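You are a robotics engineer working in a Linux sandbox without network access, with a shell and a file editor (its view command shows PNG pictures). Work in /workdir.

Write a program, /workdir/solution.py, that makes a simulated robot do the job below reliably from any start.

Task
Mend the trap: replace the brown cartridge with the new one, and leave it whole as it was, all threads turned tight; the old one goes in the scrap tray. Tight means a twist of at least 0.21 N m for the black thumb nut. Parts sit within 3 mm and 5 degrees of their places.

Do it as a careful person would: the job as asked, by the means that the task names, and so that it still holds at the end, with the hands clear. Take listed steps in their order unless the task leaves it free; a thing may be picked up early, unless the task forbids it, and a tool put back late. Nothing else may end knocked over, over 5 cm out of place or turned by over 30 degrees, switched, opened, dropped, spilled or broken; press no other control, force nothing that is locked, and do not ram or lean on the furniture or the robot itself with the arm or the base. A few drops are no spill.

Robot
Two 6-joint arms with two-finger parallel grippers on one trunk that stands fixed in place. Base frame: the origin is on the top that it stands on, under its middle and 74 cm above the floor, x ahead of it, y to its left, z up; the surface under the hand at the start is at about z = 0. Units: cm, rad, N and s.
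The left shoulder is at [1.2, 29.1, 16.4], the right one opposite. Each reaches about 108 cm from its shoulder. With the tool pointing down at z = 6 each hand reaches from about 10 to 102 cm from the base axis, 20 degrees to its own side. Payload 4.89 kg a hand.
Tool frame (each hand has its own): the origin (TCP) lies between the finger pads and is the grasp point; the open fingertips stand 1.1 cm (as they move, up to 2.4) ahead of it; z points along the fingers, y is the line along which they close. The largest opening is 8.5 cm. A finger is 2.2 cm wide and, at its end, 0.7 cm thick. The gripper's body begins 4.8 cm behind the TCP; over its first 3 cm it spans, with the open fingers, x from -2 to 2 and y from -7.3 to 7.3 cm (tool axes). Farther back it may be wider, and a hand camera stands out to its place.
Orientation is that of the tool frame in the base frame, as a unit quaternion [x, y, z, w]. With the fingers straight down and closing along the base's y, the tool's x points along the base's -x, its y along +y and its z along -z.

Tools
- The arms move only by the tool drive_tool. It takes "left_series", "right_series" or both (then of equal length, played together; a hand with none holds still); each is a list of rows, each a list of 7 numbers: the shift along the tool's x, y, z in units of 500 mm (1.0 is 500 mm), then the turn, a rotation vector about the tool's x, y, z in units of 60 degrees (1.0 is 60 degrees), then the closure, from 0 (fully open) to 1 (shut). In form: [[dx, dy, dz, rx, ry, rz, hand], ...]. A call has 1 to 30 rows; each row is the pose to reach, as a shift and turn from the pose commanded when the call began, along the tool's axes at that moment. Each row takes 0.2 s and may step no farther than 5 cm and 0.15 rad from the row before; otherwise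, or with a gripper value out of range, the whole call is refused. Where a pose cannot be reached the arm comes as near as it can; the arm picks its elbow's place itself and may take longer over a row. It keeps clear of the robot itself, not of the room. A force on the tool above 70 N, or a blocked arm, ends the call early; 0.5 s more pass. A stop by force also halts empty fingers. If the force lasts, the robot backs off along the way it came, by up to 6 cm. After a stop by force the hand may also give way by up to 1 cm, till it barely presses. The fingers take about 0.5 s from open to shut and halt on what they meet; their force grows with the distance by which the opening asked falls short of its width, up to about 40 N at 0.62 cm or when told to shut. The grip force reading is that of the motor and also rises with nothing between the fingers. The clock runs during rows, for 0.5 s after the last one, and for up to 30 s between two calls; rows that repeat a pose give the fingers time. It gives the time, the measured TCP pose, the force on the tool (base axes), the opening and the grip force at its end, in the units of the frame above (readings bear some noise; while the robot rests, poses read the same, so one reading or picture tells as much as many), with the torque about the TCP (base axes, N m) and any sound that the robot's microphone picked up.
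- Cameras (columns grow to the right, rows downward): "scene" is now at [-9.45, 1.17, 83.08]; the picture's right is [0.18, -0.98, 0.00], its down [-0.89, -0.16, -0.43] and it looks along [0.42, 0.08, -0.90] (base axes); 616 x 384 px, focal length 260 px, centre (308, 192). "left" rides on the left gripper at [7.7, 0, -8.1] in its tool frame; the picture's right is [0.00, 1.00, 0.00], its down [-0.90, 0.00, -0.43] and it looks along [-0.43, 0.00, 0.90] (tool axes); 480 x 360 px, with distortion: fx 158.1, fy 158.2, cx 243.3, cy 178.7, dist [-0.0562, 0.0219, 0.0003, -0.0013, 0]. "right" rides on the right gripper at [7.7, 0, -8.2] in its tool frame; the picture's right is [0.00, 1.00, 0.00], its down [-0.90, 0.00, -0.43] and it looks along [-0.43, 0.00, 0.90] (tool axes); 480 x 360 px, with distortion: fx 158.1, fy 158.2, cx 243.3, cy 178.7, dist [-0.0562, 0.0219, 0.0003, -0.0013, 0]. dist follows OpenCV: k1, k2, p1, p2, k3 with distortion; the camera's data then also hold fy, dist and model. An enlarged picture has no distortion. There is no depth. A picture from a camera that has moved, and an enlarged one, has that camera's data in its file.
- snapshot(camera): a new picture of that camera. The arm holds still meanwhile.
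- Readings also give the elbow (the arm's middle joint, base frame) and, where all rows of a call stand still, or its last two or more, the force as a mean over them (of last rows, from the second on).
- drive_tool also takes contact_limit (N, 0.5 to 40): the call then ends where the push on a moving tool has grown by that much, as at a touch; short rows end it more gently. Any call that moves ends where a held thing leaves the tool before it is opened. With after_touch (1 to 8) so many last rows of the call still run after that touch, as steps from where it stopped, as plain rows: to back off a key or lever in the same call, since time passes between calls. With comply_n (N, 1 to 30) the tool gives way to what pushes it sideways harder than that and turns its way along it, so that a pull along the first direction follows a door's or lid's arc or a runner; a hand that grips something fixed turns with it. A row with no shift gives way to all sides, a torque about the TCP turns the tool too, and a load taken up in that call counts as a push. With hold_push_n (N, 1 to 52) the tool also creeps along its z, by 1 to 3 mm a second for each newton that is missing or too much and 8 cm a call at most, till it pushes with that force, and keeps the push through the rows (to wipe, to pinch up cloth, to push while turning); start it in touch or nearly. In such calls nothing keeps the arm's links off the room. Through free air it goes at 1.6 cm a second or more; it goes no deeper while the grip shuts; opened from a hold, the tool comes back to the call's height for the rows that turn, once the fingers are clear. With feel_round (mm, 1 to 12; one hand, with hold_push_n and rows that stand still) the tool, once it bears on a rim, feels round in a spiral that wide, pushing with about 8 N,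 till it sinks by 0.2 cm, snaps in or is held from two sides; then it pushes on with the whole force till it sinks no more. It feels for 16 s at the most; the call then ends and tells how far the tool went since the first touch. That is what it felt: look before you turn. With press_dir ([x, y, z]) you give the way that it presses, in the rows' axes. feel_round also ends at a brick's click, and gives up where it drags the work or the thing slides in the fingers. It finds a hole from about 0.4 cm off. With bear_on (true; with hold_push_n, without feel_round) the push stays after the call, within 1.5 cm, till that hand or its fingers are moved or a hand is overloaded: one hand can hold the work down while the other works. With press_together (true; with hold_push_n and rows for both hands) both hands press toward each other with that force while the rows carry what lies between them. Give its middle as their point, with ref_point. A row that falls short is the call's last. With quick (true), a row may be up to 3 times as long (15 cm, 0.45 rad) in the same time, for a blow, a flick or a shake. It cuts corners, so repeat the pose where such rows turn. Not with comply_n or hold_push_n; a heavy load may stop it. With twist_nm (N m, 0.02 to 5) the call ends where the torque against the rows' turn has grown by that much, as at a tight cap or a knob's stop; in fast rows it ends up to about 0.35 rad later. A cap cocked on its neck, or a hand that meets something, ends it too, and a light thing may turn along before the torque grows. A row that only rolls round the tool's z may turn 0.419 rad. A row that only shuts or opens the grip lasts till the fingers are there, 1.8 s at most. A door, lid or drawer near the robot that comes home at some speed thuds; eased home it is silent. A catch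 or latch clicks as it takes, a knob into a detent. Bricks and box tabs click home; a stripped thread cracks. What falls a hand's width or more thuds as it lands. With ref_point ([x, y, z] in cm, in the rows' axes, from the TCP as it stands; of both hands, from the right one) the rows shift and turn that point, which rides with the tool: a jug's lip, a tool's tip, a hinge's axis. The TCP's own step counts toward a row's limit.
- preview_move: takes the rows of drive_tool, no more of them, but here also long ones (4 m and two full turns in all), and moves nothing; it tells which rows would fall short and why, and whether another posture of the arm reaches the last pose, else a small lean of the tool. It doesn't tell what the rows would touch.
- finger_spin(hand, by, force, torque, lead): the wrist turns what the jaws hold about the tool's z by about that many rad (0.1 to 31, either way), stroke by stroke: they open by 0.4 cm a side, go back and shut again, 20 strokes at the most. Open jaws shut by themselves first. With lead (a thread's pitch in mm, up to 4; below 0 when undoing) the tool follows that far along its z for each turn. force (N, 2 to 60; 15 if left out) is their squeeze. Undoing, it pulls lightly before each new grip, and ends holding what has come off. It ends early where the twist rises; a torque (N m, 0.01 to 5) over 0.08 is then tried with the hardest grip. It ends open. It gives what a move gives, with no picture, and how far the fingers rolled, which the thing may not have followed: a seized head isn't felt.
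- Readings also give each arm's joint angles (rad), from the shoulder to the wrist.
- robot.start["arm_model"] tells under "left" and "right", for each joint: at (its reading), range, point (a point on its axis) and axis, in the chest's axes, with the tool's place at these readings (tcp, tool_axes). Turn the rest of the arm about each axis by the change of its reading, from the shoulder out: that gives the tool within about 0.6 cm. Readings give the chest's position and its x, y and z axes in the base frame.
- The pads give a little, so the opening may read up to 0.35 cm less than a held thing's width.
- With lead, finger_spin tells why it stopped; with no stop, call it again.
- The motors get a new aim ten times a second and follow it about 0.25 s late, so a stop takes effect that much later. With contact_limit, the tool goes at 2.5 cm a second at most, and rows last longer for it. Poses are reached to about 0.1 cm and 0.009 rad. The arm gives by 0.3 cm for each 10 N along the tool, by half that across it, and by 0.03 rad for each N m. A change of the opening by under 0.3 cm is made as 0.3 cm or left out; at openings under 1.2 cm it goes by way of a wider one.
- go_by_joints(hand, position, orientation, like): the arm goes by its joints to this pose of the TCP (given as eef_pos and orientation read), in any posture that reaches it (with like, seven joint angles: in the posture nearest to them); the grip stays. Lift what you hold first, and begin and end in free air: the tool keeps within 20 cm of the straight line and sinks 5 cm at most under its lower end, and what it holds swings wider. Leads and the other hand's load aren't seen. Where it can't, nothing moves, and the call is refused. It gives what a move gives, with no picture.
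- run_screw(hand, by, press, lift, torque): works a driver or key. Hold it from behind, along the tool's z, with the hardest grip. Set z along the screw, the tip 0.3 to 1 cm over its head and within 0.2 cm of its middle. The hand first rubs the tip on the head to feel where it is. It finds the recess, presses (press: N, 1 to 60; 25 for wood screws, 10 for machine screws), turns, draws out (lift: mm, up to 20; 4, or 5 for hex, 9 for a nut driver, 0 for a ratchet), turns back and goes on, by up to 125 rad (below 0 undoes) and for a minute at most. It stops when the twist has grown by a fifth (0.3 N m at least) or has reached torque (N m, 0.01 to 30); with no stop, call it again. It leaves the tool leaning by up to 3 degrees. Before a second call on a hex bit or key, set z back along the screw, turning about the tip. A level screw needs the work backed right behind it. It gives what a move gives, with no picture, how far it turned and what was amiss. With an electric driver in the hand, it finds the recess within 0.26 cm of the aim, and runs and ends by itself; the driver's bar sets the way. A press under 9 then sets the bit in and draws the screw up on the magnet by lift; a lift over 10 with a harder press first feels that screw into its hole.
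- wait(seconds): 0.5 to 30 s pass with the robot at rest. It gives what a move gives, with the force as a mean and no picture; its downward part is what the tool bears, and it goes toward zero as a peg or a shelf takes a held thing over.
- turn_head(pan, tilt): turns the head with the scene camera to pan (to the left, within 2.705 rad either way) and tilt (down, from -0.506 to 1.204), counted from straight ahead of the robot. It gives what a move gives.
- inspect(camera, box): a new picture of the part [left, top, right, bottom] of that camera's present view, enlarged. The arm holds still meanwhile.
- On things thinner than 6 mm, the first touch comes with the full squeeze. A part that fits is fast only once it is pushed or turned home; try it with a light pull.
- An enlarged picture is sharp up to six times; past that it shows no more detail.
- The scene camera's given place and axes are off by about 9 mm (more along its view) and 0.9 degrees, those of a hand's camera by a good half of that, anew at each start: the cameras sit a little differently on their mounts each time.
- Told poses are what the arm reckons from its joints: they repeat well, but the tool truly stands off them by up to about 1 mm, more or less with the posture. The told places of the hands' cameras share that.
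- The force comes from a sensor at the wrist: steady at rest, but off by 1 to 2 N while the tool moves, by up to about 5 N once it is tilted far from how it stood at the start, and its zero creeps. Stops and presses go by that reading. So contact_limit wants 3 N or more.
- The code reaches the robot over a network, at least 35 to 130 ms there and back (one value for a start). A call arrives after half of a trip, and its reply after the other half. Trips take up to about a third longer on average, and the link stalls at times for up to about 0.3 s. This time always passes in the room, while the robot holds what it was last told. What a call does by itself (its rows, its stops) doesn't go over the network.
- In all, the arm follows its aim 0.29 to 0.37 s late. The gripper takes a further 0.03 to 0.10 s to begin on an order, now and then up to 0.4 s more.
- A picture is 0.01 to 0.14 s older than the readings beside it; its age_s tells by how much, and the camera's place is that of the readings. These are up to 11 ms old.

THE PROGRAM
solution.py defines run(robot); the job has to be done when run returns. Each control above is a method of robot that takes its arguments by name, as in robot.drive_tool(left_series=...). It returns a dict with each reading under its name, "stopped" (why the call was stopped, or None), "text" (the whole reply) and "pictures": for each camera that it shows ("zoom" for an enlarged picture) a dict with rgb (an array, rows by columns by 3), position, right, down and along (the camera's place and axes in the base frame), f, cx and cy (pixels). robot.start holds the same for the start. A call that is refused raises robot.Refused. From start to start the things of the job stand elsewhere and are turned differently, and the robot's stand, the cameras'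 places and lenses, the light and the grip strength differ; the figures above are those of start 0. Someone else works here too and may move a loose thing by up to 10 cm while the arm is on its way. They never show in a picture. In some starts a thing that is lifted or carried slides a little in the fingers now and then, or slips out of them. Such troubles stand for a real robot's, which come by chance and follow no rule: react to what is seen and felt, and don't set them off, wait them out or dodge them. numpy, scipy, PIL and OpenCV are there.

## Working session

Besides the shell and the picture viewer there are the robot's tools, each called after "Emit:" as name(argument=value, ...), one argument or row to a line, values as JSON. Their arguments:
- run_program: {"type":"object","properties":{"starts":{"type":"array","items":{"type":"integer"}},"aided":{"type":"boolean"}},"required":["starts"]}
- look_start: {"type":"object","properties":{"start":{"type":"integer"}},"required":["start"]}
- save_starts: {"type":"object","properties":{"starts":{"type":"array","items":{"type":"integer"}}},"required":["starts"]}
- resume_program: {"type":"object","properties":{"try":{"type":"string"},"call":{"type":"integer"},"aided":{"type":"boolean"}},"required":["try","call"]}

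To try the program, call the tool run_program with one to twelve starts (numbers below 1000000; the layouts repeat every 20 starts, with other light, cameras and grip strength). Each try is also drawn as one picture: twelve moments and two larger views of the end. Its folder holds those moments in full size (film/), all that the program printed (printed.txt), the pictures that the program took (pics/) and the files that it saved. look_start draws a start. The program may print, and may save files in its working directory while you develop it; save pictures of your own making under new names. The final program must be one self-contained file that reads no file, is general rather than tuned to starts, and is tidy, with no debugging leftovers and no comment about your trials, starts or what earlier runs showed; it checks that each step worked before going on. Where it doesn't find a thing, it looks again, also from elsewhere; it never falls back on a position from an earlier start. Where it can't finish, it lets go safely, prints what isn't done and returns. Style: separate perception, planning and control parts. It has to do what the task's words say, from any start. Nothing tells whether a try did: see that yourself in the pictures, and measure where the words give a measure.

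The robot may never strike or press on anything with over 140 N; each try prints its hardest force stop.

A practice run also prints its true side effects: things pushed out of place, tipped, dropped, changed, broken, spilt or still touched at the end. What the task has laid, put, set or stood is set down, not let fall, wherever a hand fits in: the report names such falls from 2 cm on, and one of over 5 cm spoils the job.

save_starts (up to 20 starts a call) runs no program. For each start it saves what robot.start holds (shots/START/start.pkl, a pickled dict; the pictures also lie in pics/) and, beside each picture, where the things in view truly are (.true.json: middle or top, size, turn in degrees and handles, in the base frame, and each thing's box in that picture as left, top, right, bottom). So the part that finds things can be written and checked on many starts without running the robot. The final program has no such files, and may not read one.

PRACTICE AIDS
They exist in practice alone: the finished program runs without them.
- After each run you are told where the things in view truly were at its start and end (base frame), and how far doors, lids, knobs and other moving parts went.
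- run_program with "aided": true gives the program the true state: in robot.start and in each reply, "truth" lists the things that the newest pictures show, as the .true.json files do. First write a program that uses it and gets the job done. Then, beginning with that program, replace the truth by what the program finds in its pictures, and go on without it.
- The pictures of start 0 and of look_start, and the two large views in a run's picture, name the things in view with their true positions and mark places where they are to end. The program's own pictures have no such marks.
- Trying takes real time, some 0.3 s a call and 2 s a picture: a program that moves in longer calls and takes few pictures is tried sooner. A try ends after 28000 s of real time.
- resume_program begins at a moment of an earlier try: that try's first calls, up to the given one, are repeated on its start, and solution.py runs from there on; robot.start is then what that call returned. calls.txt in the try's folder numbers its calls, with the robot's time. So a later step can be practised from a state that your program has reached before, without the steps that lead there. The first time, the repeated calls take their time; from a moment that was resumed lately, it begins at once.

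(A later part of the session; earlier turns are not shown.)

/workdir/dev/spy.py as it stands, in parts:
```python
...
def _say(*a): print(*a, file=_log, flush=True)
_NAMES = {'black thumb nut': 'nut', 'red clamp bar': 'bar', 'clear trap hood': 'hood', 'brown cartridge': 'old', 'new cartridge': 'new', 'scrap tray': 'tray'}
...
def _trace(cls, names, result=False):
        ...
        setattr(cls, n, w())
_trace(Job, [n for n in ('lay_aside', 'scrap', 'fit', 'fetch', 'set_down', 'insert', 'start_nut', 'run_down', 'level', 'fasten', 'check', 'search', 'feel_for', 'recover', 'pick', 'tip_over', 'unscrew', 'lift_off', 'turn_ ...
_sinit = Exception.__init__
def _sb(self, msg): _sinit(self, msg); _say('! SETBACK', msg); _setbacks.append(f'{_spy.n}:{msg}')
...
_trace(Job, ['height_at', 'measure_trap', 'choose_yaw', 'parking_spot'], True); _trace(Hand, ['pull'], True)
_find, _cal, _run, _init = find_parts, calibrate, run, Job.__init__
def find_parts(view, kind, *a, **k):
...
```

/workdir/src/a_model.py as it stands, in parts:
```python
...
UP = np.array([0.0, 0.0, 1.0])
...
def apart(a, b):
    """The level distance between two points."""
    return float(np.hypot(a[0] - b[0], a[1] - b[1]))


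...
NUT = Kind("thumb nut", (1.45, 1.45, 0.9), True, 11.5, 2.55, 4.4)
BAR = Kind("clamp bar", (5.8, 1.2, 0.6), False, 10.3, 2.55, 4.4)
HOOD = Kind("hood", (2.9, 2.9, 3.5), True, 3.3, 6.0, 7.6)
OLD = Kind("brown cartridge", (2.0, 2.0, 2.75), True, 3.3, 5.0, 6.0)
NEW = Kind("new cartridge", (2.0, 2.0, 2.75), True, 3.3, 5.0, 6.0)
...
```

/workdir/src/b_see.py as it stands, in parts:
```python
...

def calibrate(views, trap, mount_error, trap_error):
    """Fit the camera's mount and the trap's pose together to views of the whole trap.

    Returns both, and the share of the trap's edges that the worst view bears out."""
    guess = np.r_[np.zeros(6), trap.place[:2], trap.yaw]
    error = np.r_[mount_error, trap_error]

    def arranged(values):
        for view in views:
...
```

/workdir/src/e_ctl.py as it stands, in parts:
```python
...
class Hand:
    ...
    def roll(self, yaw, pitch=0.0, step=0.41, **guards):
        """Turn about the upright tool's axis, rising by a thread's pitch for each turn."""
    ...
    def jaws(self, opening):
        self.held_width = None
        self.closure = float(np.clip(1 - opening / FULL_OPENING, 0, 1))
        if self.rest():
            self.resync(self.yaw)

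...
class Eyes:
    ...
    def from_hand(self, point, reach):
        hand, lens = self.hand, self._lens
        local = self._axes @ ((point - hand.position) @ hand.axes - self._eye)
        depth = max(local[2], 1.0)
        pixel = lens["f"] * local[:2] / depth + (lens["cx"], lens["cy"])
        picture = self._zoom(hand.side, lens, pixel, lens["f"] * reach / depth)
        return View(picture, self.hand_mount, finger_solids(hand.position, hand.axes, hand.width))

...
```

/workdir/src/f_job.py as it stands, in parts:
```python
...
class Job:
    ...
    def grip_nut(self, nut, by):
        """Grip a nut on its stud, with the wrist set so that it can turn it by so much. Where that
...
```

```bash
cd /workdir; sed -n 1,330p src/f_*.py
```

```text
# ======================================================================================
# The job
# ======================================================================================

LEFT_REST, RIGHT_ASIDE = np.array([50.0, 36.0, 44.0]), np.array([46.0, -30.0, 38.0])
WORKPLACE, WORK_REACH = np.array([28.0, 0.0, 0.0]), 42.0     # the bench in front of the robot
HIGH, LOOKOUT, OVERVIEW = 34.0, 26.0, 21.0                   # heights of the grasp point
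LIKELY, PLAIN = 0.42, 0.65      # the merit at which a sighting counts, and at which it is beyond doubt
TIGHT = 0.21                                                 # the twist that a nut has to bear
ATTEMPTS = 6


@dataclass(eq=False)
class Part:
    """A part and where it is: on the trap, lying about, in the hand, or lost if none of these."""
    kind: Kind
    side: int = 0               # which stud a nut belongs on
    foot: float = None          # the height of its foot while it is on the trap
    solid: Solid = None         # its pose while it lies about
    held: Solid = None          # its pose about the grasp point, at yaw 0, while it is in the hand
    place: np.ndarray = None    # where it was last known to be
    yaw: float = None           # the hand's yaw when it last held the part
    threaded: bool = False

    @property
    def fitted(self):
        return self.foot is not None

    @property
    def parked(self):
        return self.solid is not None and self.solid.upright and self.solid.foot < 0.1

    def forget(self, place):
        self.foot = self.solid = self.held = self.yaw = None
        self.place, self.threaded = place, False


class Job:
    def __init__(self, robot):
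        self.robot = robot
        self.hand, self.left = Hand(robot, "right"), Hand(robot, "left")
        self.eyes = Eyes(robot, self.hand)
        self.nuts = [Part(NUT, side, NUT.seat) for side in (-1, 1)]
        self.bar, self.hood, self.old = (Part(kind, 0, kind.seat) for kind in (BAR, HOOD, OLD))
        self.new = Part(NEW)
        self.parts = [*self.nuts, self.bar, self.hood, self.old, self.new]
        self.trap = self.tray = self.bench = None
        self.easy_yaw = 0.0     # the yaw in the middle of the wrist's range over the trap

    def steps(self):
        first, second = self.nuts
        return [("find the trap", self.survey),
                ("take off the first nut", lambda: self.lay_aside(first)),
                ("take off the second nut", lambda: self.lay_aside(second)),
                ("take off the clamp bar", lambda: self.lay_aside(self.bar)),
                ("take off the hood", lambda: self.lay_aside(self.hood)),
                ("put the brown cartridge in the scrap tray", self.scrap),
                ("fit the new cartridge", lambda: self.fit(self.new)),
                ("fit the hood", lambda: self.fit(self.hood)),
                ("fit the clamp bar", lambda: self.fit(self.bar)),
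                ("put on the second nut", lambda: self.start_nut(second)),
                ("put on the first nut", lambda: self.start_nut(first)),
                ("turn both nuts tight", self.fasten),
                ("check the trap and the scrap tray", self.check)]

    # ---- What stands where ------------------------------------------------------------

    @property
    def carried(self):
        return next((part for part in self.parts if part.held is not None), None)

    def seat(self, part):
        return self.trap.stud(part.side)

    def solids(self, without=None):
        parts = [part.kind.standing(self.seat(part), part.foot, self.trap.yaw) if part.fitted else part.solid
                 for part in self.parts if part is not without]
        return self.trap.base() + self.trap.posts() + [solid for solid in parts if solid is not None]

    def room(self, without=None):
        return self.bench.including(self.solids(without), self.tray)

    def supports(self):
        """The level tops, besides the bench, on which a fallen part may have come to rest."""
        floor = [box(*TRAY_HALF, 0.0, TRAY_FLOOR, self.tray.centre, heading(self.tray.axes[:, 0]))] if self.tray else []
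        return floor + self.trap.base()

    def survey(self):
        hand = self.hand
        self.left.move(at(self.left.aim, max(self.left.aim[2], HIGH)), 0.0)
        self.left.move(LEFT_REST, 0.0)
        hand.move(at(hand.aim, max(hand.aim[2], HIGH)), 0.0)
        for pan, tilt in ((0.0, 1.15), (0.5, 1.0), (-0.5, 1.0)):
            if apart(hand.aim, RIGHT_ASIDE) > 10:
                hand.move(RIGHT_ASIDE, 0.0)
            self.eyes.turn_head(pan, tilt)
            centre = spin(pan) @ WORKPLACE
            scene = self.eyes.from_head(centre, 0.66 * WORK_REACH)
            rough = [calibrate([scene], trap, np.full(6, 1e-5), [0.8, 0.8, 0.1])[1:]
                     for trap in spot_traps(scene, centre, WORK_REACH)]
            rough = [trap for trap, share in sorted(rough, key=lambda entry: -entry[1]) if share > 0.8]
            if any(self.measure_trap(trap) for trap in rough[:2]):
                break
        else:
            raise Setback("the trap is not in sight")
        for part in self.parts:
            part.place = self.seat(part)
        self.eyes.scene_mount = calibrate([scene], self.trap, SCENE_MOUNT_ERROR, [1e-4] * 3)[0]
        self.tray = find_tray(scene, centre, WORK_REACH) or self.tray
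        self.sight(self.new, scene, self.trap.place, WORK_REACH)
        if not self.search(self.new):
            raise Setback("the new cartridge is not to be found")
        known = self.solids() + ([self.tray] if self.tray else [])
        self.bench = Room.from_bare(*bare_bench(scene, centre, WORK_REACH, known))

    def measure_trap(self, rough):
        """Look at the trap from all round, and fit its pose and the hand camera's mount."""
        hand, eyes = self.hand, self.eyes
        hand.jaws(FULL_OPENING)
        hand.move(at(hand.aim, max(hand.aim[2], HIGH)), hand.yaw)
        hand.move(at(rough.place, HIGH), rough.yaw - np.pi / 2)
        hand.move(at(rough.place, 26.0))
        eyes.hand_mount = np.zeros(6)
        views = [eyes.from_hand(at(rough.place, 7.0), 13.0)]
        _, trap, share = calibrate(views, rough, np.full(6, 1e-5), [1.5, 1.5, 0.05])
        if share < 0.6:
            return False
        for quarter, along, across in ((-2, 0, 0), (-1, -4, -3), (-1, 4, -3), (0, 0, 0), (1, 0, 0)):
            hand.move(None, trap.yaw + quarter * np.pi / 2)
            hand.move(at(trap.place + spin(trap.yaw) @ (along, across, 0), 19.0))
            views.append(eyes.from_hand(at(trap.place, 9.0), 8.5))
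        mount, trap, share = calibrate(views, trap, HAND_MOUNT_ERROR, [0.7, 0.7, 0.03])
        if share < 0.75:
            return False
        eyes.hand_mount, self.trap, self.easy_yaw = mount, trap, np.mean(hand.roll_range())
        return True

    def sighting(self, part, view, place, reach):
        """The best (merit, pose) of a part within reach of a place in a view."""
        places = resting_places(self.bench, self.supports(), place, reach)
        poses = part.kind.rest_poses()[:None if self.bench else 1]      # at first all things stand
        return find_part(view, part.kind, places, poses, self.solids(part))

    def sight(self, part, view, place, reach):
        """Note where a part is if a view shows it within reach of a place. Returns whether it does."""
        merit, solid = self.sighting(part, view, place, 1.5)
        if merit < PLAIN and reach > 1.5:
            merit, solid = fittest([(merit, solid), self.sighting(part, view, place, reach)])
        if merit > LIKELY:
            part.solid, part.place = solid, solid.centre
        return merit > LIKELY

    def refresh(self, view):
        """Note in passing whether any part that lies about has been moved."""
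        for part in self.parts:
            known = part.solid
            if known is not None and view.takes_in(known, self.solids(part)):
                if self.sight(part, view, known.centre, 12.0) and apart(part.place, known.centre) < 0.8:
                    part.solid = known

    def views_round(self, place):
        """Views of a place from two sides, of the whole bench, and then of the bench bit by bit."""
        corners = [self.trap.place + (x, y, 0) for x in (8, -10) for y in (-14, 14)]
        for number, spot in enumerate([place, place] + corners + corners):
            yaw = self.easy_yaw + np.pi / 2 * (-1) ** (number + (number > 5))
            if number == 2:
                self.travel(RIGHT_ASIDE, 0.0, RIGHT_ASIDE[2])
                yield self.eyes.from_head(WORKPLACE, 0.66 * WORK_REACH), WORKPLACE, WORK_REACH
            for stand in (spot, (spot + self.trap.place) / 2):
                if self.can_go(at(stand, LOOKOUT), yaw):
                    self.travel(stand, yaw, LOOKOUT)
                    yield self.eyes.from_hand(at(spot, 2.0), 17.0), spot, 19.0
                    break

    def search(self, part):
        return any(self.sight(part, *look) for look in self.views_round(part.place))

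    def feel_for(self, part):
        """Feel whether a part is at its place on the trap, seated or not."""
        kind = part.kind
        self.travel(self.seat(part), self.trap_yaw(), TRAP_TOP + kind.height + TIP + 1.0)
        foot = self.height_at(self.seat(part), kind.seat + kind.height) - kind.height
        part.foot = foot if foot > kind.seat - 0.3 else None
        return part.fitted

    def locate(self, part):
        """Find a part whose place is not known, by sight or by touch, whichever is likelier first."""
        if part.fitted or part.solid is not None:
            return
        ways = [self.search, self.feel_for]
        if apart(part.place, self.seat(part)) < 1.5:
            ways.reverse()
        if not any(way(part) for way in ways):
            raise Setback(f"the {part.kind.name} is not to be found")

    # ---- Moving about -----------------------------------------------------------------

    def rise(self, z):
        if self.hand.aim[2] < z - 0.05:
            self.hand.move(at(self.hand.aim, z), step=2.5)

    def travel(self, position, yaw, z=None):
        """Go to above a position, high enough for the hand and its load to pass over the trap.
        A wide turn is made at the end of the way that is farther from the trap."""
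        hand = self.hand
        z = z or TRAP_TOP + 2.0 + (-self.carried.held.foot if self.carried else TIP)
        self.rise(z)
        there = at(position, hand.aim[2])
        if abs(yaw - hand.yaw) > 0.8:
            early = float(np.clip(yaw, *hand.roll_range()))
            if (self.carried and apart(there, self.trap.place) < apart(hand.aim, self.trap.place)
                    and hand.reaches([(hand.aim, early, 0.0), (there, yaw, 0.0)])):
                hand.move(None, early)
            else:
                hand.move(there, hand.yaw + np.clip(yaw - hand.yaw, -0.8, 0.8))
                hand.move(None, yaw)
        if apart(hand.aim, there) + abs(yaw - hand.yaw) > 1e-3:
            hand.move(there, yaw)
        if hand.aim[2] > z + 0.05:
            hand.move(at(position, z))

    def can_go(self, position, yaw, margin=0.5, then=()):
        """Whether the arm gets over a position and down to it, with a margin to all sides, and then
        to some more poses."""
        hand = self.hand
        top = max(hand.aim[2], OVERVIEW, position[2])
        stops = [at(position, z) for z in np.linspace(top, position[2], 5)]
        stops += [at(position, z) + margin * spin(angle)[:, 0]
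                  for z in ((top + position[2]) / 2, position[2]) for angle in np.radians([0, 90, 180, 270])]
        return hand.reaches([(at(hand.aim, top), hand.yaw, 0.0), *((stop, yaw, 0.0) for stop in stops), *then])

    def choose_yaw(self, part, position, options):
        ranked = ranked_yaws(self.room(part), position, part.kind.opening, options, self.hand.yaw, part.yaw)
        return next((yaw for yaw in ranked[:12] if self.can_go(position, yaw)), None)

    def trap_yaw(self):
        """The yaw at which the fingers close across the line of the studs."""
        return float(min(aligned_yaws(self.trap.yaw), key=lambda yaw: abs(yaw - self.easy_yaw)))

    def height_at(self, place, expected):
        """Feel with the shut fingertips how high the top is at a place."""
        hand = self.hand
        self.rise(expected + TIP + 3.0)
        hand.jaws(0)
        hand.move(at(place, hand.aim[2]))
        hand.lower(expected + TIP - 0.6, limit=5)
        height = hand.position[2] - TIP
        self.rise(hand.aim[2] + 1.5)
        return height

    # ---- Picking up and setting down --------------------------------------------------

    def take(self, part):
        self.locate(part)
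        if not part.fitted:
            self.fetch(part)
        elif part.kind is NUT:
            self.unscrew(part)
        else:
            self.lift_off(part)

    def pick(self, part, solid):
        """Come down on a part from just above it, and grip it."""
        hand, position = self.hand, grasp_point(part.kind, solid)
        hand.move(at(position, hand.aim[2]))
        hand.settle()
        part.forget(position)
        if hand.lower(position[2], limit=5, slow=0):
            hand.move(hand.aim + 0.2 * UP)
        if hand.aim[2] > position[2] + 0.8 or not hand.grip(2 * solid.extent(hand.aim_axes[:, 1])):
            raise Setback(f"the fingers did not get hold of the {part.kind.name}")
        part.held = part.kind.standing((0, 0), -part.kind.hang) if solid.upright else solid.moved(-position, -hand.yaw)

    def lift_off(self, part):
        hand, kind = self.hand, part.kind
        self.travel(self.trap.place, self.trap_yaw())
        hand.jaws(FULL_OPENING)
        self.pick(part, kind.standing(self.trap.place, part.foot, self.trap.yaw))
        if hand.glide(hand.aim + 3.0 * UP, step=0.5, contact_limit=20):
            raise Setback(f"the {kind.name} sticks")

    def fetch(self, part):
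        """Take a part that lies about, looking again on the way in case it has been moved."""
        hand, kind = self.hand, part.kind
        hand.jaws(kind.opening)
        for _ in range(5):
            place, axis = part.solid.centre, part.solid.length_axis
            yaw = self.choose_yaw(part, grasp_point(kind, part.solid), YAWS if axis is None else aligned_yaws(heading(axis)))
            if yaw is None:
                break
            self.travel(place, yaw, OVERVIEW)
            view = self.eyes.from_hand(place, 14.0)
            self.refresh(view)
            if not self.sight(part, view, place, 12.0):
                break
            if apart(part.place, place) > 1.0:
                continue
            hand.move(at(part.place, hand.aim[2]))
            if hand.lower(part.solid.top + 6.0, slow=0):
                break
            place = part.place
            close = self.eyes.from_hand(place, max(kind.half) + 3.0)
            if not self.sight(part, close, place, 1.5) or apart(part.place, place) > 1.0:
                continue
            axis = part.solid.length_axis
            askew = 0.0 if axis is None else wrap(heading(axis) - hand.yaw, np.pi)
            if abs(askew) < 0.3:
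                if askew:
                    hand.move(None, hand.yaw + askew)
                return self.pick(part, part.solid)
        part.forget(part.place)
        raise Setback(f"the hand cannot get at the {kind.name}")

    def release(self, position, yaw):
        """Lower the carried part until it rests, and let go of it."""
        hand, part = self.hand, self.carried
        self.travel(position, yaw)
        hand.lower(position[2] - 1.2)
        if hand.position[2] > position[2] + 1.5:
            raise Setback(f"something lies where the {part.kind.name} should go")
        hand.jaws(part.kind.opening)
        part.solid = part.held.moved(at(hand.aim, position[2]), hand.yaw)
        part.held, part.place, part.yaw = None, part.solid.centre, hand.yaw

    def tip(self, part):
        """Give the cylinder between the open fingers a quarter turn, by gripping it aslant."""
        hand = self.hand
        (grip, first), (rest, second), lift, tipped = tipping_moves(part.solid, hand.yaw)
```

```bash
cd /workdir; sed -n 331,640p src/f_*.py; cat dev/measure.py; cat dev/topple.py
```

```text
        part.forget(part.place)
        hand.move(at(hand.aim, max(hand.aim[2], grip[2]) + 1.0))
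        hand.move(at(grip, hand.aim[2]), lean=first)
        if hand.lower(grip[2], limit=5) or not hand.grip(part.kind.width):
            raise Setback(f"the fingers did not get hold of the {part.kind.name}")
        hand.move(grip + lift * UP, step=1.0)
        hand.move(rest + lift * UP, lean=second)
        hand.lower(rest[2] - 0.8, limit=3)
        hand.jaws(part.kind.opening)
        part.solid = tipped

    def knock_flat(self, part):
        """Push the bar between the open fingers, which stands on its narrow side, over on its face."""
        hand = self.hand
        hand.jaws(6.5)
        hand.move(at(hand.aim, TIP + 1.6), step=0.5)
        hand.glide(hand.aim + 4.0 * hand.aim_axes[:, 1], step=0.3, contact_limit=8)
        part.solid = BAR.standing(part.place + 1.8 * hand.aim_axes[:, 1], 0.0, hand.yaw)
        part.place = part.solid.centre

    def set_down(self, position, yaw):
        """Leave the carried part standing upright on the bench."""
        part = self.carried
        self.release(position, yaw)
        while not part.solid.upright:
            (self.tip if part.kind.round else self.knock_flat)(part)
        self.withdraw(part.solid.top + TIP + 2)

    def parking_spot(self, part):
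        """Where to set a part down, leaving room for those that are yet to come off the trap."""
        room = self.room(part).including([self.tray] if self.tray else [])
        booked = [drum(4.5, 0.0, 1.0, self.new.place)] if self.new.solid is not None else []
        later = [other for other in (self.hood, self.bar) if other.fitted and self.old.fitted]
        for other in [other for other in later if other is not part] + [part]:
            kind = other.kind
            held = other.held or kind.standing((0, 0), -kind.hang)
            spots = islice(parking_spots(room, booked, kind, held, self.trap.place), 60)
            spot = next((spot for spot in spots if self.can_go(*spot, 1.5, hand_poses(held, *spot))), None)
            booked += [finger_room(kind, *spot)] if spot else []
        if spot is None:
            raise Setback(f"there is no room for the {part.kind.name}")
        return spot

    def lay_aside(self, part):
        """Bring a part from wherever it is to stand on a free spot of the bench."""
        self.locate(part)
        if part.fitted:
            self.travel(self.seat(part), self.trap_yaw(), OVERVIEW)
            self.refresh(self.eyes.from_hand(self.trap.place, 22.0))
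            spot = self.parking_spot(part)
            self.take(part)
            self.set_down(*spot)
        elif not part.parked:
            self.fetch(part)
            self.set_down(*self.parking_spot(part))

    def take_upright(self, part):
        self.lay_aside(part)
        for _ in range(3):
            self.fetch(part)
            if part.held.upright:
                return
            self.set_down(*self.parking_spot(part))
        raise Setback(f"the {part.kind.name} does not stand up")

    def tray_spot(self):
        for x, y in ((0, 0), (0, -1), (1, -1), (-1, -1), (1, 0), (-1, 0), (0, 1), (1, 1), (-1, 1)):
            position = at(self.tray.to_base(np.array([4.0 * x, 2.0 * y, 0])), TRAY_FLOOR - self.old.held.foot)
            yaw = self.choose_yaw(self.old, position, aligned_yaws(heading(self.tray.axes[:, 0]), np.pi / 2))
            if yaw is not None:
                return position, yaw
        raise Setback("the scrap tray is out of reach")

    def sight_tray(self, view, place, reach):
        tray = find_tray(view, place, reach + TRAY_HALF[0])
        self.tray = tray or self.tray
        return tray is not None

    def scrap(self):
        if not self.tray and not any(self.sight_tray(*look) for look in self.views_round(self.trap.place)):
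            raise Setback("the scrap tray is not to be found")
        self.take(self.old)
        for _ in range(3):
            position, yaw = self.tray_spot()
            self.travel(position, yaw)
            place = self.tray.centre
            self.sight_tray(self.eyes.from_hand(place, 18.0), place, 14.0)
            if apart(self.tray.centre, place) < 1.0:
                break
        self.release(position, yaw)
        self.withdraw(self.old.solid.top + TIP + 2)

    # ---- Fitting parts ----------------------------------------------------------------

    def captive(self):
        """Whether the held part is stopped to both sides, as in its seat."""
        sideways = 0.35 * self.hand.aim_axes[:, 1]
        return self.hand.pull(sideways) + self.hand.pull(-sideways) > 5.0

    def insert(self, part, yaw, foot):
        """Take a part and lower it into its seat, feeling for the seat if it stops short."""
        hand, kind, place = self.hand, part.kind, self.seat(part)
        self.take_upright(part)
        self.travel(place, yaw)
        hand.settle()
        if not hand.lower(foot + kind.hang - 0.4, limit=5, slow=3.5):
            raise Setback(f"the {kind.name} met nothing")
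        if hand.position[2] > foot + kind.hang + 0.15:
            hand.feel_in()
            hand.glide(hand.aim + 0.25 * UP)
            if apart(hand.position, place) > 0.7 or not self.captive():
                raise Setback(f"the {kind.name} did not go into its seat")

    def fit(self, part):
        kind = part.kind
        self.insert(part, self.trap_yaw(), kind.seat)
        self.hand.jaws(kind.opening)
        part.foot, part.place, part.held = kind.seat, self.trap.place, None
        top = kind.seat + kind.height
        if abs(self.height_at(self.trap.place, top) - top) > 0.3:
            part.forget(self.trap.place)
            raise Setback(f"the {kind.name} does not sit right")

    # ---- The nuts ---------------------------------------------------------------------

    def grip_nut(self, nut, by):
        """Grip a nut on its stud, with the wrist set so that it can turn it by so much. Where that
        allows, the fingers go where they last were on it, so that the grip itself does not twist it."""
        hand, position = self.hand, at(self.seat(nut), nut.foot + NUT.hang)
        there = apart(hand.aim, position) < 0.5 and hand.aim[2] < position[2] + 1.0
        low, high = hand.roll_range()
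        if there and hand.held_width and low - 0.1 < hand.yaw + by < high + 0.1:
            return
        hand.jaws(NUT.opening)
        if not there:
            self.travel(position, np.clip(hand.yaw, self.easy_yaw - 2.2, self.easy_yaw + 2.2))
            low, high = hand.roll_range()
        yaw = stroke_start(hand.yaw, low - min(by, 0), high - max(by, 0), nut.yaw)
        if abs(yaw - hand.yaw) > 0.005:
            hand.move(None, yaw)
        blocked = not there and hand.lower(position[2], limit=5, slow=0)
        if not blocked and np.abs(hand.position - position).max() > 0.1:
            hand.resync(hand.yaw)
            hand.move(position)
        if blocked or not hand.grip(NUT.width + 0.05):
            nut.forget(position)
            raise Setback("the fingers did not get hold of the nut")

    def turn_nut(self, nut, by, **guards):
        """Turn a nut (anticlockwise, which undoes it, if above 0). Returns why it stopped, if it did."""
        self.grip_nut(nut, by)
        start = self.hand.yaw
        stopped = self.hand.roll(start + by, THREAD_PITCH, **guards)
        risen = (self.hand.yaw - start) * THREAD_PITCH / (2 * np.pi)
        nut.foot, nut.yaw = float(np.clip(nut.foot + risen, NUT.seat, THREAD_START)), self.hand.yaw
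        return stopped

    def on_thread(self):
        return self.hand.pull(0.3 * UP) > 4.0

    def unscrew(self, nut):
        hand = self.hand
        for _ in range(12):
            self.turn_nut(nut, 2 * STROKE)
            if nut.foot > THREAD_START - 1.5 * THREAD_PITCH and not self.on_thread():
                if not hand.glide(hand.aim + 1.5 * UP, step=0.25, contact_limit=8):
                    nut.forget(hand.aim)
                    nut.held = NUT.standing((0, 0), -NUT.hang)
                    return
        raise Setback("the nut does not come off")

    def start_nut(self, nut):
        """Set a nut on its stud and turn it until it has caught the thread."""
        hand = self.hand
        if nut.threaded:
            return
        self.insert(nut, self.easy_yaw + 2.0, THREAD_START)
        hand.glide(hand.aim - 0.12 * UP)
        hand.roll(hand.roll_range()[0], THREAD_PITCH, twist_nm=0.2)
        nut.held = None
        for _ in range(3):
            nut.foot = THREAD_START - 0.05
            self.grip_nut(nut, -2 * STROKE)
            hand.glide(hand.aim - 0.1 * UP)
            if self.turn_nut(nut, -2 * STROKE, twist_nm=0.2):
                raise Setback("the nut sits askew on its thread")
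            nut.threaded = self.on_thread()
            if nut.threaded:
                return
        raise Setback("the nut does not catch the thread")

    def run_down(self, nut):
        """Spin a nut down to a little above the bar."""
        while nut.foot > NUT.seat + 2.5 * THREAD_PITCH:
            if self.turn_nut(nut, -2 * STROKE, twist_nm=0.16):
                self.turn_nut(nut, SHORT_STROKE)
                return

    def snug(self, nut):
        """Turn a nut slowly until it begins to bear."""
        if not any(self.turn_nut(nut, -SHORT_STROKE, step=0.1, twist_nm=0.12) for _ in range(20)):
            nut.threaded = False
            raise Setback("the nut does not come to bear")

    def level(self):
        """Bring both nuts to just above the level bar. The bar rocks on the hood, so each nut's
        seat is felt while the other nut stands a like way above its own."""
        first, second = self.nuts
        for nut in self.nuts:
            self.run_down(nut)
        for nut, back in ((second, SHORT_STROKE), (first, SHORT_STROKE), (second, 1.0)):
            self.snug(nut)
            self.turn_nut(nut, back)
        self.turn_nut(first, 1.0 - SHORT_STROKE, step=0.1, twist_nm=0.12)

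    def fasten(self):
        """Turn the nuts tight by turns, a little at a time, so that they share the load."""
        for nut in self.nuts:
            self.start_nut(nut)
        self.level()
        for nut in self.nuts:
            self.hand.jaws(NUT.opening)
            if abs(self.height_at(self.seat(nut), TRAP_TOP) - TRAP_TOP) > 0.3:
                nut.forget(self.seat(nut))
                raise Setback("a nut is not down on the bar")
        for by in [0.3] + [0.17] * 12:
            if all([self.turn_nut(nut, -by, step=0.035, twist_nm=1.8 * TIGHT) for nut in self.nuts]):
                return
        raise Setback("the nuts do not get tight")

    # ---- Ending -----------------------------------------------------------------------

    def check(self):
        """Look whether the trap is whole and the brown cartridge still lies in the tray."""
        old = self.old
        self.withdraw()
        self.travel(self.trap.place, self.trap_yaw() - np.pi / 2, OVERVIEW)
        if trap_support(self.eyes.from_hand(at(self.trap.place, 9.0), 8.5), self.trap, (4, 5, 6), 4) < 0.7:
            raise Setback("the trap does not look whole")
        for look in self.views_round(old.place):
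            self.sight_tray(*look)
            if self.sight(old, *look):
                break
        else:
            raise Setback("the brown cartridge is not to be seen")
        if not self.tray.spans(old.place):
            self.scrap()

    def withdraw(self, z=OVERVIEW):
        """Let go of whatever the fingers rest on, go up and stand the hand upright."""
        hand = self.hand
        if hand.closure == 1 and hand.width > 0.5:
            hand.jaws(hand.width + 1.5)
        self.rise(z)
        if hand.lean:
            hand.move(lean=0.0)

    def recover(self):
        """After a setback, get the hand empty and clear."""
        hand, part = self.hand, self.carried
        hand.rest()
        hand.resync(hand.yaw)
        if part and not hand.held_width:
            part.forget(hand.position)
        elif part:
            self.rise(OVERVIEW)
            self.set_down(*self.parking_spot(part))
        self.withdraw()

    def attempt(self, step):
        """Do a step, trying again after setbacks. Returns the last setback if it never works."""
        trouble = None
        for _ in range(ATTEMPTS):
            try:
                if trouble:
                    self.recover()
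                step()
                return None
            except (Setback, self.robot.Refused) as setback:
                trouble = setback
        return trouble

    def put_down_here(self):
        """As a last resort, leave the carried part on whatever is under it."""
        part = self.carried
        if part:
            part.forget(self.hand.aim)
            self.hand.lower(TIP + 0.2)

    def let_go(self):
        """Put down what is still in the hand, and get the hand clear."""
        if self.carried and self.attempt(self.recover):
            self.attempt(self.put_down_here)
        self.attempt(lambda: self.withdraw(HIGH))


def run(robot):
    job = Job(robot)
    steps = job.steps()
    for number, (_, step) in enumerate(steps):
        trouble = job.attempt(step)
        if trouble:
            print(f"Stopped: {trouble}. Not done: {'; '.join(name for name, _ in steps[number:])}.")
            break
    job.let_go()

_turn = Job.turn_nut
def _turn2(self, nut, by, **k):
    r = _turn(self, nut, by, **k)
    if abs(by) < 5 and _CHEAT: self.eyes.from_hand(self.hand.position - 2 * UP, 12)
    return r
Job.turn_nut = _turn2
_check = Job.check
def _check2(self):
    _check(self); h = self.hand; out = []
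    for nut in self.nuts:
        h.jaws(NUT.opening); self.grip_nut(nut, -2); T = []
        for k in range(14):
            h.roll(h.yaw - 0.008); T.append(self.robot.wait(seconds=0.5)['right_torque'][2])
        self.eyes.from_hand(h.position - 2 * UP, 12); out.append([round(-t * 100) for t in T])
    for nut in self.nuts:
        h.jaws(NUT.opening); self.grip_nut(nut, -2)
        r = self.robot.finger_spin(hand='right', by=1.0, force=60, torque=0.35, lead=1.25); h.note(r); h.held_width = None; h.closure = 1 - h.width / FULL_OPENING; h.rest(); h.resync(h.yaw); self.eyes.from_hand(h.position - 2 * UP, 12)
    for nut in self.nuts[:1]:
        h.jaws(NUT.opening); self.grip_nut(nut, 2); T = []
        for k in range(14):
            h.roll(h.yaw + 0.008); T.append(self.robot.wait(seconds=0.5)['right_torque'][2])
        self.eyes.from_hand(h.position - 2 * UP, 12); out.append([round(t * 100) for t in T])
    _say('TORQUES', out)
Job.check = _check2

def _topple(self):
    h = self.hand; rng = np.random.default_rng(int(abs(self.new.solid.centre[0]) * 10))
    def drop(part):
        self.take(part); spot, yaw = self.parking_spot(part)
        for spot, yaw in islice(parking_spots(self.room(part).including([self.tray]), [], HOOD, self.trap.place), 60):
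            if h.reaches([(at(h.aim, 23), h.yaw, 0), (at(spot, 23), yaw, 0), (at(spot, 23), yaw, 1.3), (at(spot, 16), yaw, 1.3)]) and self.room(part).clearance(at(spot, 16), yaw, 7, 1.3)[0] > 1: break
        else: return self.set_down(spot, yaw)
        self.travel(spot, yaw, 23); h.move(None, None, 1.3); h.lower(16, slow=0); h.jaws(8.5); self.carried = None; h.rest(); h.move(at(h.aim, 24)); h.move(None, None, 0.0)
        self.eyes.from_hand(at(spot, 2), 17)
        key = {NUT: 'nut', BAR: 'bar', HOOD: 'hood', OLD: 'old', NEW: 'new'}[part.kind]
        T = sorted([x for x in _spy.truth if _NAMES[x['name']] == key], key=lambda x: apart(x['centre'], spot))
        if T:
            c = np.array(T[0]['centre']); part.solid = drum(3.5, 0, 5, c)
            for y in (self.easy_yaw - 1.5, self.easy_yaw, self.easy_yaw + 1.5):
                if self.can_go(at(c, 14), y): self.travel(c, y, OVERVIEW); self.eyes.from_hand(c, 14); last = y
            h.jaws(part.kind.opening); h.lower(c[2] + 10.0, slow=0); self.eyes.from_hand(c, max(part.kind.half) + 3); self.rise(OVERVIEW)
    self.refresh = lambda view: None
    for part in (self.nuts[0], self.nuts[1], self.bar, self.hood, self.old, self.new):
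        try:
            if part is self.nuts[1] or part is self.bar: self.take(part); self.set_down(at(self.tray.centre + (4.5 * (part is self.bar) - 2.5, -1, 0), 3.0), np.pi / 2)
            else: drop(part)
        except Setback: pass
        if self.carried: h.jaws(8.5); self.carried = None
    for look in self.views_round(self.trap.place): pass
_steps = Job.steps
Job.steps = lambda self: [("survey", self.survey), ("topple", lambda: _topple(self))] if int(round(self.robot.start["right_eef_pos"][0] * 100)) % 2 else _steps(self)
```

```bash
cd /workdir; python3 - <<'E'
s=open('dev/spy.py').read()
a=s.index("_trace(Job, [n for n in"); b=s.index("_sinit =")
s=s[:a]+"""_trace(Job, ['lay_aside', 'scrap', 'fit', 'fetch', 'set_down', 'insert', 'start_nut', 'run_down', 'snug', 'level', 'fasten', 'check', 'search', 'feel_for', 'recover', 'pick', 'tip', 'knock_flat', 'release', 'unscrew', 'lift_off', 'turn_nut', 'let_go', 'refresh', 'take_upright'])
"""+s[b:]
a=s.index("_find, _cal"); b=s.index("def calibrate")
s=s[:a]+"""_find, _cal, _run, _init = find_part, calibrate, run, Job.__init__
_KEY = {NUT: 'nut', BAR: 'bar', HOOD: 'hood', OLD: 'old', NEW: 'new'}
def find_part(view, kind, places, *a):
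    t0 = _time.process_time(); q, s = _find(view, kind, places, *a); d = ''
    if s is not None:
        T = sorted([x for x in _spy.truth if _NAMES[x['name']] == _KEY[kind]], key=lambda x: apart(x['centre'], s.centre))
        d = f"{np.round(s.centre, 2).tolist()} z{np.round(s.axes[:, 2], 2).tolist()}" + (f" err {apart(T[0]['centre'], s.centre):.2f} tilt {T[0]['tilt']}" if T else '')
    _say('# find', kind.name, len(places), round(float(q), 2), d, f'{_time.process_time() - t0:.1f}s')
    return q, s
"""+s[b:]
open('dev/spy.py','w').write(s)
E
cat > dev/build.sh <<'E'
#!/bin/bash
# build.sh [spy|final] [extra files]
cd /workdir; m=$1; shift
cat src/a_model.py src/b_see.py src/c_parts.py src/d_plan.py src/e_ctl.py src/f_job.py > solution.py
if [ "$m" != final ]; then cat dev/spy.py "$@" >> solution.py; fi
python3 -m py_compile solution.py && wc -l solution.py
E
cat > dev/measure.py <<'E'

_check = Job.check
def _check2(self):
    _check(self); h = self.hand; out = []
    for nut in self.nuts:
        h.jaws(NUT.opening); self.grip_nut(nut, -2); T = []
        self.eyes.from_hand(h.position - 2 * UP, 12)
        for k in range(12):
            h.roll(h.yaw - 0.008); T.append(self.robot.wait(seconds=0.5)['right_torque'][2])
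        self.eyes.from_hand(h.position - 2 * UP, 12); out.append([round(-t * 100) for t in T])
    _say('TORQUES', out); print(out)
Job.check = _check2
E
sed -i 's/^LIKELY, PLAIN = 0.42/LIKELY, PLAIN = 0.40/' src/f_job.py
dev/build.sh spy dev/measure.py; cat tmp/tq.py; python3 -m pyflakes solution.py 2>&1 | head
```

```text
1813 solution.py
import re,sys,ast
for s in sys.argv[1:]:
    L=open(f'runs/{s}/log.txt').read().split('\n'); i=[k for k,l in enumerate(L) if l.startswith('> level')]
    if not i: continue
    out=[]; last=''; prev=None; cur=''
    for l in L[i[0]:]:
        if l.startswith('> turn_nut'): cur=f"{float(l.split()[-1])*57.3:.0f}"; last=''
        elif l.startswith(('> level','> check','= height','! ')): out.append('|'+l[2:7])
        m=re.search(r"twist_nm': ([\d.]+)\}.*Tz=([-\d.]+)(.*)",l)
        if m: last='S' if 'torque grew' in m[3] else ''
        if ' finge ' in l: cur='spin'
        if 'inspect right' in l:
            T=ast.literal_eval(l[l.index('['):]); n=[a for y,a in sorted([(t[1][1],t[2]) for t in T if t[0]=='nut'])]
            if prev and len(n)==2: d=[int((a-b+180)%360-180) for a,b in zip(n,prev)]; out.append(f"{cur}{last}:{d[0]},{d[1]}"); cur=last=''
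            prev=n
    print(s,' '.join(out))
python3.13: No module named pyflakes
```

Emit:
run_program(
  starts=[20,21,22,23,24,25],
  aided=true,
)

```text
start 20: the program ran to its end; ended at 1120 s after 639 calls; force stops 0; side effects: none; picture: runs/018_start20/film.png
truly, at the start (base frame, cm): new cartridge middle [28.0, -20.1, 2.8], turned 31.0 degrees; clear trap hood middle [28.5, -5.0, 6.8], turned -90.0 degrees; red clamp bar middle [28.5, -5.0, 10.9], turned -90.0 degrees; black thumb nut middle [28.5, -0.6, 12.4], turned -90.0 degrees; black thumb nut middle [28.5, -9.4, 12.4], turned -90.0 degrees; brown cartridge middle [28.5, -5.0, 6.1], turned -90.0 degrees; scrap tray top [30.5, 19.0, 0.4], turned -90.0 degrees; leaflet middle [56.9, 0.9, 13.3], turned -80.0 degrees; cream stem knob middle [43.5, -30.0, 2.8], turned 90.0 degrees; cream stem knob middle [43.5, -36.0, 2.8], turned 90.0 degrees; cream stem knob middle [36.9, -30.0, 2.8], turned -90.0 degrees; cream stem knob middle [36.9, -36.0, 2.8], turned -90.0 degrees; fittings board middle [33.5, -33.0, 1.5], turned -90.0 degrees; centring ring middle [32.9, -30.0, 1.8], turned -90.0 degrees; centring ring middle [32.9, -36.0, 1.8], turned -90.0 degrees; hose nipple middle [28.3, -30.0, 2.6], turned -90.0 degrees
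truly, at the end (base frame, cm): new cartridge middle [28.5, -5.0, 6.1], turned 166.0 degrees; clear trap hood middle [28.6, -5.0, 6.8], turned -90.0 degrees; red clamp bar middle [28.5, -5.0, 10.9], turned -90.0 degrees; black thumb nut middle [28.5, -0.6, 12.4], turned -87.0 degrees; black thumb nut middle [28.5, -9.4, 12.4], turned -73.0 degrees; brown cartridge middle [30.5, 19.1, 3.2], turned -90.0 degrees; scrap tray top [30.5, 19.0, 0.4], turned -90.0 degrees; leaflet middle [56.9, 0.9, 13.3], turned -80.0 degrees; scrap tray middle [30.5, 19.0, 2.0], turned -90.0 degrees; cream stem knob middle [36.9, -30.0, 2.8], turned -90.0 degrees; hose nipple middle [28.3, -30.0, 2.6], turned -90.0 degrees; knurled union nut middle [23.5, -29.7, 1.9], turned -90.0 degrees; centring ring middle [32.9, -30.0, 1.8], turned -90.0 degrees; cream stem knob middle [43.5, -30.0, 2.8], turned 90.0 degrees
[[-7, -10, -7, -12, -5, -15, -22, -13, -25, -10, -16, -22], [-10, -6, -19, -30, -24, -17, -19, -21, -13, -11, -26, -13]]

start 21: the program ran to its end; ended at 1129 s after 655 calls; force stops 0; side effects: none; picture: runs/018_start21/film.png
truly, at the start (base frame, cm): new cartridge middle [40.0, -12.2, 2.8], turned 8.0 degrees; clear trap hood middle [28.5, -5.0, 6.8], turned -90.0 degrees; red clamp bar middle [28.5, -5.0, 10.9], turned -90.0 degrees; black thumb nut middle [28.5, -0.6, 12.4], turned -90.0 degrees; black thumb nut middle [28.5, -9.4, 12.4], turned -90.0 degrees; brown cartridge middle [28.5, -5.0, 6.1], turned -90.0 degrees; scrap tray top [30.5, 19.0, 0.4], turned -90.0 degrees; cream stem knob middle [43.5, -36.0, 2.8], turned 90.0 degrees; cream stem knob middle [43.5, -30.0, 2.8], turned 90.0 degrees; leaflet middle [61.7, -10.8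, 13.3], turned -91.0 degrees; cream stem knob middle [36.9, -36.0, 2.8], turned -90.0 degrees; cream stem knob middle [36.9, -30.0, 2.8], turned -90.0 degrees; leaflet middle [61.9, -62.0, 13.3], turned -90.0 degrees; fittings board middle [33.5, -33.0, 1.5], turned -90.0 degrees; centring ring middle [32.9, -36.0, 1.8], turned -90.0 degrees; centring ring middle [32.9, -30.0, 1.8], turned -90.0 degrees
truly, at the end (base frame, cm): new cartridge middle [28.5, -5.0, 6.1], turned 8.0 degrees; clear trap hood middle [28.5, -5.0, 6.8], turned -89.0 degrees; red clamp bar middle [28.5, -5.0, 10.9], turned -90.0 degrees; black thumb nut middle [28.5, -0.6, 12.4], turned -95.0 degrees; black thumb nut middle [28.5, -9.4, 12.4], turned -76.0 degrees; brown cartridge middle [30.6, 19.1, 3.2], turned -90.0 degrees; scrap tray top [30.5, 19.0, 0.4], turned -90.0 degrees; scrap tray middle [30.5, 19.0, 2.0], turned -90.0 degrees; leaflet middle [61.7, -10.8, 13.3], turned -91.0 degrees; cream stem knob middle [36.9, -30.0, 2.8], turned -90.0 degrees; hose nipple middle [28.3, -30.0, 2.6], turned -90.0 degrees; knurled union nut middle [23.5, -29.7, 1.9], turned -90.0 degrees; centring ring middle [32.9, -30.0, 1.8], turned -90.0 degrees; cream stem knob middle [43.5, -30.0, 2.8], turned 90.0 degrees
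[[-24, -15, -22, -16, -20, -15, -22, -24, -26, -18, -27, -22], [-7, -16, -25, -26, -17, -8, -25, -16, -26, -18, -29, -20]]

start 22: the program ran to its end; ended at 333 s after 195 calls; force stops 0; side effects: none; picture: runs/018_start22/film.png
truly, at the start (base frame, cm): new cartridge middle [41.7, -5.6, 2.8], turned -87.0 degrees; clear trap hood middle [28.5, -5.0, 6.8], turned -90.0 degrees; red clamp bar middle [28.5, -5.0, 10.9], turned -90.0 degrees; black thumb nut middle [28.5, -0.6, 12.4], turned -90.0 degrees; black thumb nut middle [28.5, -9.4, 12.4], turned -90.0 degrees; brown cartridge middle [28.5, -5.0, 6.1], turned -90.0 degrees; scrap tray top [30.5, 19.0, 0.4], turned -90.0 degrees; cream stem knob middle [43.5, -36.0, 2.8], turned 90.0 degrees; cream stem knob middle [43.5, -30.0, 2.8], turned 90.0 degrees; cream stem knob middle [36.9, -36.0, 2.8], turned -90.0 degrees; cream stem knob middle [36.9, -30.0, 2.8], turned -90.0 degrees; leaflet middle [60.1, -7.2, 13.3], turned -93.0 degrees; leaflet middle [61.9, -62.0, 13.3], turned -90.0 degrees; fittings board middle [33.5, -33.0, 1.5], turned -90.0 degrees; centring ring middle [32.9, -36.0, 1.8], turned -90.0 degrees; centring ring middle [32.9, -30.0, 1.8], turned -90.0 degrees
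truly, at the end (base frame, cm): new cartridge middle [41.7, -5.6, 2.8], turned -87.0 degrees; clear trap hood middle [28.5, -5.0, 6.8], turned -90.0 degrees; red clamp bar middle [28.5, -5.0, 10.9], turned -90.0 degrees; black thumb nut middle [33.9, -15.2, 0.9], turned -67.0 degrees; black thumb nut middle [38.6, 4.0, 0.9], turned -21.0 degrees; brown cartridge middle [28.5, -5.0, 6.1], turned -90.0 degrees; scrap tray top [30.5, 19.0, 0.4], turned -90.0 degrees; cream stem knob middle [36.9, -30.0, 2.8], turned -90.0 degrees; cream stem knob middle [43.5, -30.0, 2.8], turned 90.0 degrees; hose nipple middle [28.3, -30.0, 2.6], turned -90.0 degrees; centring ring middle [32.9, -30.0, 1.8], turned -90.0 degrees; knurled union nut middle [23.5, -29.7, 1.9], turned -90.0 degrees; cream stem knob middle [36.9, -36.0, 2.8], turned -90.0 degrees; leaflet middle [60.1, -7.2, 13.3], turned -93.0 degrees; fittings board middle [33.5, -33.0, 1.5], turned -90.0 degrees; cream stem knob middle [43.5, -36.0, 2.8], turned 90.0 degrees
Stopped: there is no room for the thumb nut. Not done: take off the second nut; take off the clamp bar; take off the hood; put the brown cartridge in the scrap tray; fit the new cartridge; fit the hood; fit the clamp bar; put on the second nut; put on the first nut; turn both nuts tight; check the trap and the scrap tray.
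['138:the part slipped out of the fingers', '159:there is no room for the thumb nut', '163:there is no room for the thumb nut', '166:there is no room for the thumb nut', '169:there is no room for the thumb nut', '172:there is no room for the thumb nut']

start 23: the program ran to its end; ended at 1179 s after 618 calls; force stops 0; side effects: none; picture: runs/018_start23/film.png
truly, at the start (base frame, cm): new cartridge middle [31.8, -22.0, 2.8], turned -147.0 degrees; clear trap hood middle [28.5, -5.0, 6.8], turned -90.0 degrees; red clamp bar middle [28.5, -5.0, 10.9], turned -90.0 degrees; black thumb nut middle [28.5, -0.6, 12.4], turned -90.0 degrees; black thumb nut middle [28.5, -9.4, 12.4], turned -90.0 degrees; brown cartridge middle [28.5, -5.0, 6.1], turned -90.0 degrees; scrap tray top [30.5, 19.0, 0.4], turned -90.0 degrees; leaflet middle [61.9, -62.0, 13.3], turned -90.0 degrees; leaflet middle [51.9, 2.8, 13.3], turned -86.0 degrees; cream stem knob middle [43.5, -36.0, 2.8], turned 90.0 degrees; cream stem knob middle [43.5, -30.0, 2.8], turned 90.0 degrees; cream stem knob middle [36.9, -36.0, 2.8], turned -90.0 degrees; cream stem knob middle [36.9, -30.0, 2.8], turned -90.0 degrees; fittings board middle [33.5, -33.0, 1.5], turned -90.0 degrees; centring ring middle [32.9, -36.0, 1.8], turned -90.0 degrees; scrap tray middle [30.5, 19.0, 2.0], turned -90.0 degrees
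truly, at the end (base frame, cm): new cartridge middle [28.5, -5.0, 6.1], turned 47.0 degrees; clear trap hood middle [28.5, -5.0, 6.8], turned -90.0 degrees; red clamp bar middle [28.5, -5.0, 10.9], turned -90.0 degrees; black thumb nut middle [28.5, -0.6, 12.4], turned -92.0 degrees; black thumb nut middle [28.5, -9.4, 12.4], turned -71.0 degrees; brown cartridge middle [30.5, 19.1, 3.2], turned -90.0 degrees; scrap tray top [30.5, 19.0, 0.4], turned -90.0 degrees; leaflet middle [51.9, 2.8, 13.3], turned -86.0 degrees; scrap tray middle [30.5, 19.0, 2.0], turned -90.0 degrees; cream stem knob middle [36.9, -30.0, 2.8], turned -90.0 degrees; hose nipple middle [28.3, -30.0, 2.6], turned -90.0 degrees; knurled union nut middle [23.5, -29.7, 1.9], turned -90.0 degrees; centring ring middle [32.9, -30.0, 1.8], turned -90.0 degrees; cream stem knob middle [43.5, -30.0, 2.8], turned 90.0 degrees
[[4, -16, -17, -19, -18, -24, -12, -18, -13, -23, -20, -25], [-9, -22, -12, -23, -10, -19, -25, -16, -15, -27, -8, -35]]

start 24: the program ran to its end; ended at 1171 s after 647 calls; force stops 0; side effects: none; picture: runs/018_start24/film.png
truly, at the start (base frame, cm): new cartridge middle [39.4, -5.3, 2.8], turned 163.0 degrees; clear trap hood middle [28.5, -5.0, 6.8], turned -90.0 degrees; red clamp bar middle [28.5, -5.0, 10.9], turned -90.0 degrees; black thumb nut middle [28.5, -0.6, 12.4], turned -90.0 degrees; black thumb nut middle [28.5, -9.4, 12.4], turned -90.0 degrees; brown cartridge middle [28.5, -5.0, 6.1], turned -90.0 degrees; scrap tray top [30.5, 19.0, 0.4], turned -90.0 degrees; leaflet middle [59.4, -13.8, 13.3], turned -93.0 degrees; cream stem knob middle [43.5, -30.0, 2.8], turned 90.0 degrees; cream stem knob middle [43.5, -36.0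, 2.8], turned 90.0 degrees; cream stem knob middle [36.9, -30.0, 2.8], turned -90.0 degrees; cream stem knob middle [36.9, -36.0, 2.8], turned -90.0 degrees; scrap tray middle [30.5, 19.0, 2.0], turned -90.0 degrees; fittings board middle [33.5, -33.0, 1.5], turned -90.0 degrees; centring ring middle [32.9, -30.0, 1.8], turned -90.0 degrees; centring ring middle [32.9, -36.0, 1.8], turned -90.0 degrees
truly, at the end (base frame, cm): new cartridge middle [28.5, -5.0, 6.1], turned 120.0 degrees; clear trap hood middle [28.5, -5.0, 6.8], turned -90.0 degrees; red clamp bar middle [28.5, -5.0, 10.9], turned -90.0 degrees; black thumb nut middle [28.5, -0.6, 12.4], turned 176.0 degrees; black thumb nut middle [28.5, -9.4, 12.4], turned 144.0 degrees; brown cartridge middle [30.2, 19.2, 3.2], turned -90.0 degrees; scrap tray top [30.5, 19.0, 0.4], turned -90.0 degrees; scrap tray middle [30.5, 19.0, 2.0], turned -90.0 degrees; leaflet middle [59.4, -13.8, 13.3], turned -93.0 degrees; cream stem knob middle [36.9, -30.0, 2.8], turned -90.0 degrees; hose nipple middle [28.3, -30.0, 2.6], turned -90.0 degrees; knurled union nut middle [23.5, -29.7, 1.9], turned -90.0 degrees; centring ring middle [32.9, -30.0, 1.8], turned -90.0 degrees; cream stem knob middle [43.5, -30.0, 2.8], turned 90.0 degrees
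[[-4, -8, -17, 3, -10, -8, -24, -29, -24, -27, -3, -9], [5, -22, -20, -33, -18, -29, -25, -9, -44, 1, -37, -5]]

start 25: the program ran to its end; ended at 1584 s after 913 calls; force stops 0; side effects: none; picture: runs/018_start25/film.png
truly, at the start (base frame, cm): new cartridge middle [6.6, -11.2, 2.8], turned 131.0 degrees; clear trap hood middle [28.5, -5.0, 6.8], turned -90.0 degrees; red clamp bar middle [28.5, -5.0, 10.9], turned -90.0 degrees; black thumb nut middle [28.5, -0.6, 12.4], turned -90.0 degrees; black thumb nut middle [28.5, -9.4, 12.4], turned -90.0 degrees; brown cartridge middle [28.5, -5.0, 6.1], turned -90.0 degrees; scrap tray top [30.5, 19.0, 0.4], turned -90.0 degrees; leaflet middle [61.1, 6.5, 13.3], turned -92.0 degrees; cream stem knob middle [43.5, -30.0, 2.8], turned 90.0 degrees; cream stem knob middle [43.5, -36.0, 2.8], turned 90.0 degrees; cream stem knob middle [36.9, -30.0, 2.8], turned -90.0 degrees; cream stem knob middle [36.9, -36.0, 2.8], turned -90.0 degrees; fittings board middle [33.5, -33.0, 1.5], turned -90.0 degrees; centring ring middle [32.9, -30.0, 1.8], turned -90.0 degrees; centring ring middle [32.9, -36.0, 1.8], turned -90.0 degrees; scrap tray middle [30.5, 19.0, 2.0], turned -90.0 degrees
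truly, at the end (base frame, cm): new cartridge middle [28.5, -5.0, 6.1], turned 71.0 degrees; clear trap hood middle [28.5, -5.0, 6.8], turned -90.0 degrees; red clamp bar middle [28.5, -5.0, 10.9], turned -89.0 degrees; black thumb nut middle [28.5, -0.6, 12.4], turned -74.0 degrees; black thumb nut middle [28.5, -9.4, 12.4], turned -94.0 degrees; brown cartridge middle [30.1, 19.1, 3.2], turned -90.0 degrees; scrap tray top [30.5, 19.0, 0.4], turned -90.0 degrees; scrap tray middle [30.5, 19.0, 2.0], turned -90.0 degrees; leaflet middle [61.1, 6.5, 13.3], turned -92.0 degrees; cream stem knob middle [36.9, -30.0, 2.8], turned -90.0 degrees; hose nipple middle [28.3, -30.0, 2.6], turned -90.0 degrees; knurled union nut middle [23.5, -29.7, 1.9], turned -90.0 degrees; centring ring middle [32.9, -30.0, 1.8], turned -90.0 degrees; cream stem knob middle [43.5, -30.0, 2.8], turned 90.0 degrees
[[-42, 6, -10, -8, -10, -51, -35, -17, -39, 3, -45, -27], [-22, -21, -26, -21, -28, -31, -13, -29, -31, -22, -28, -20]]
['673:the nuts do not get tight']
```

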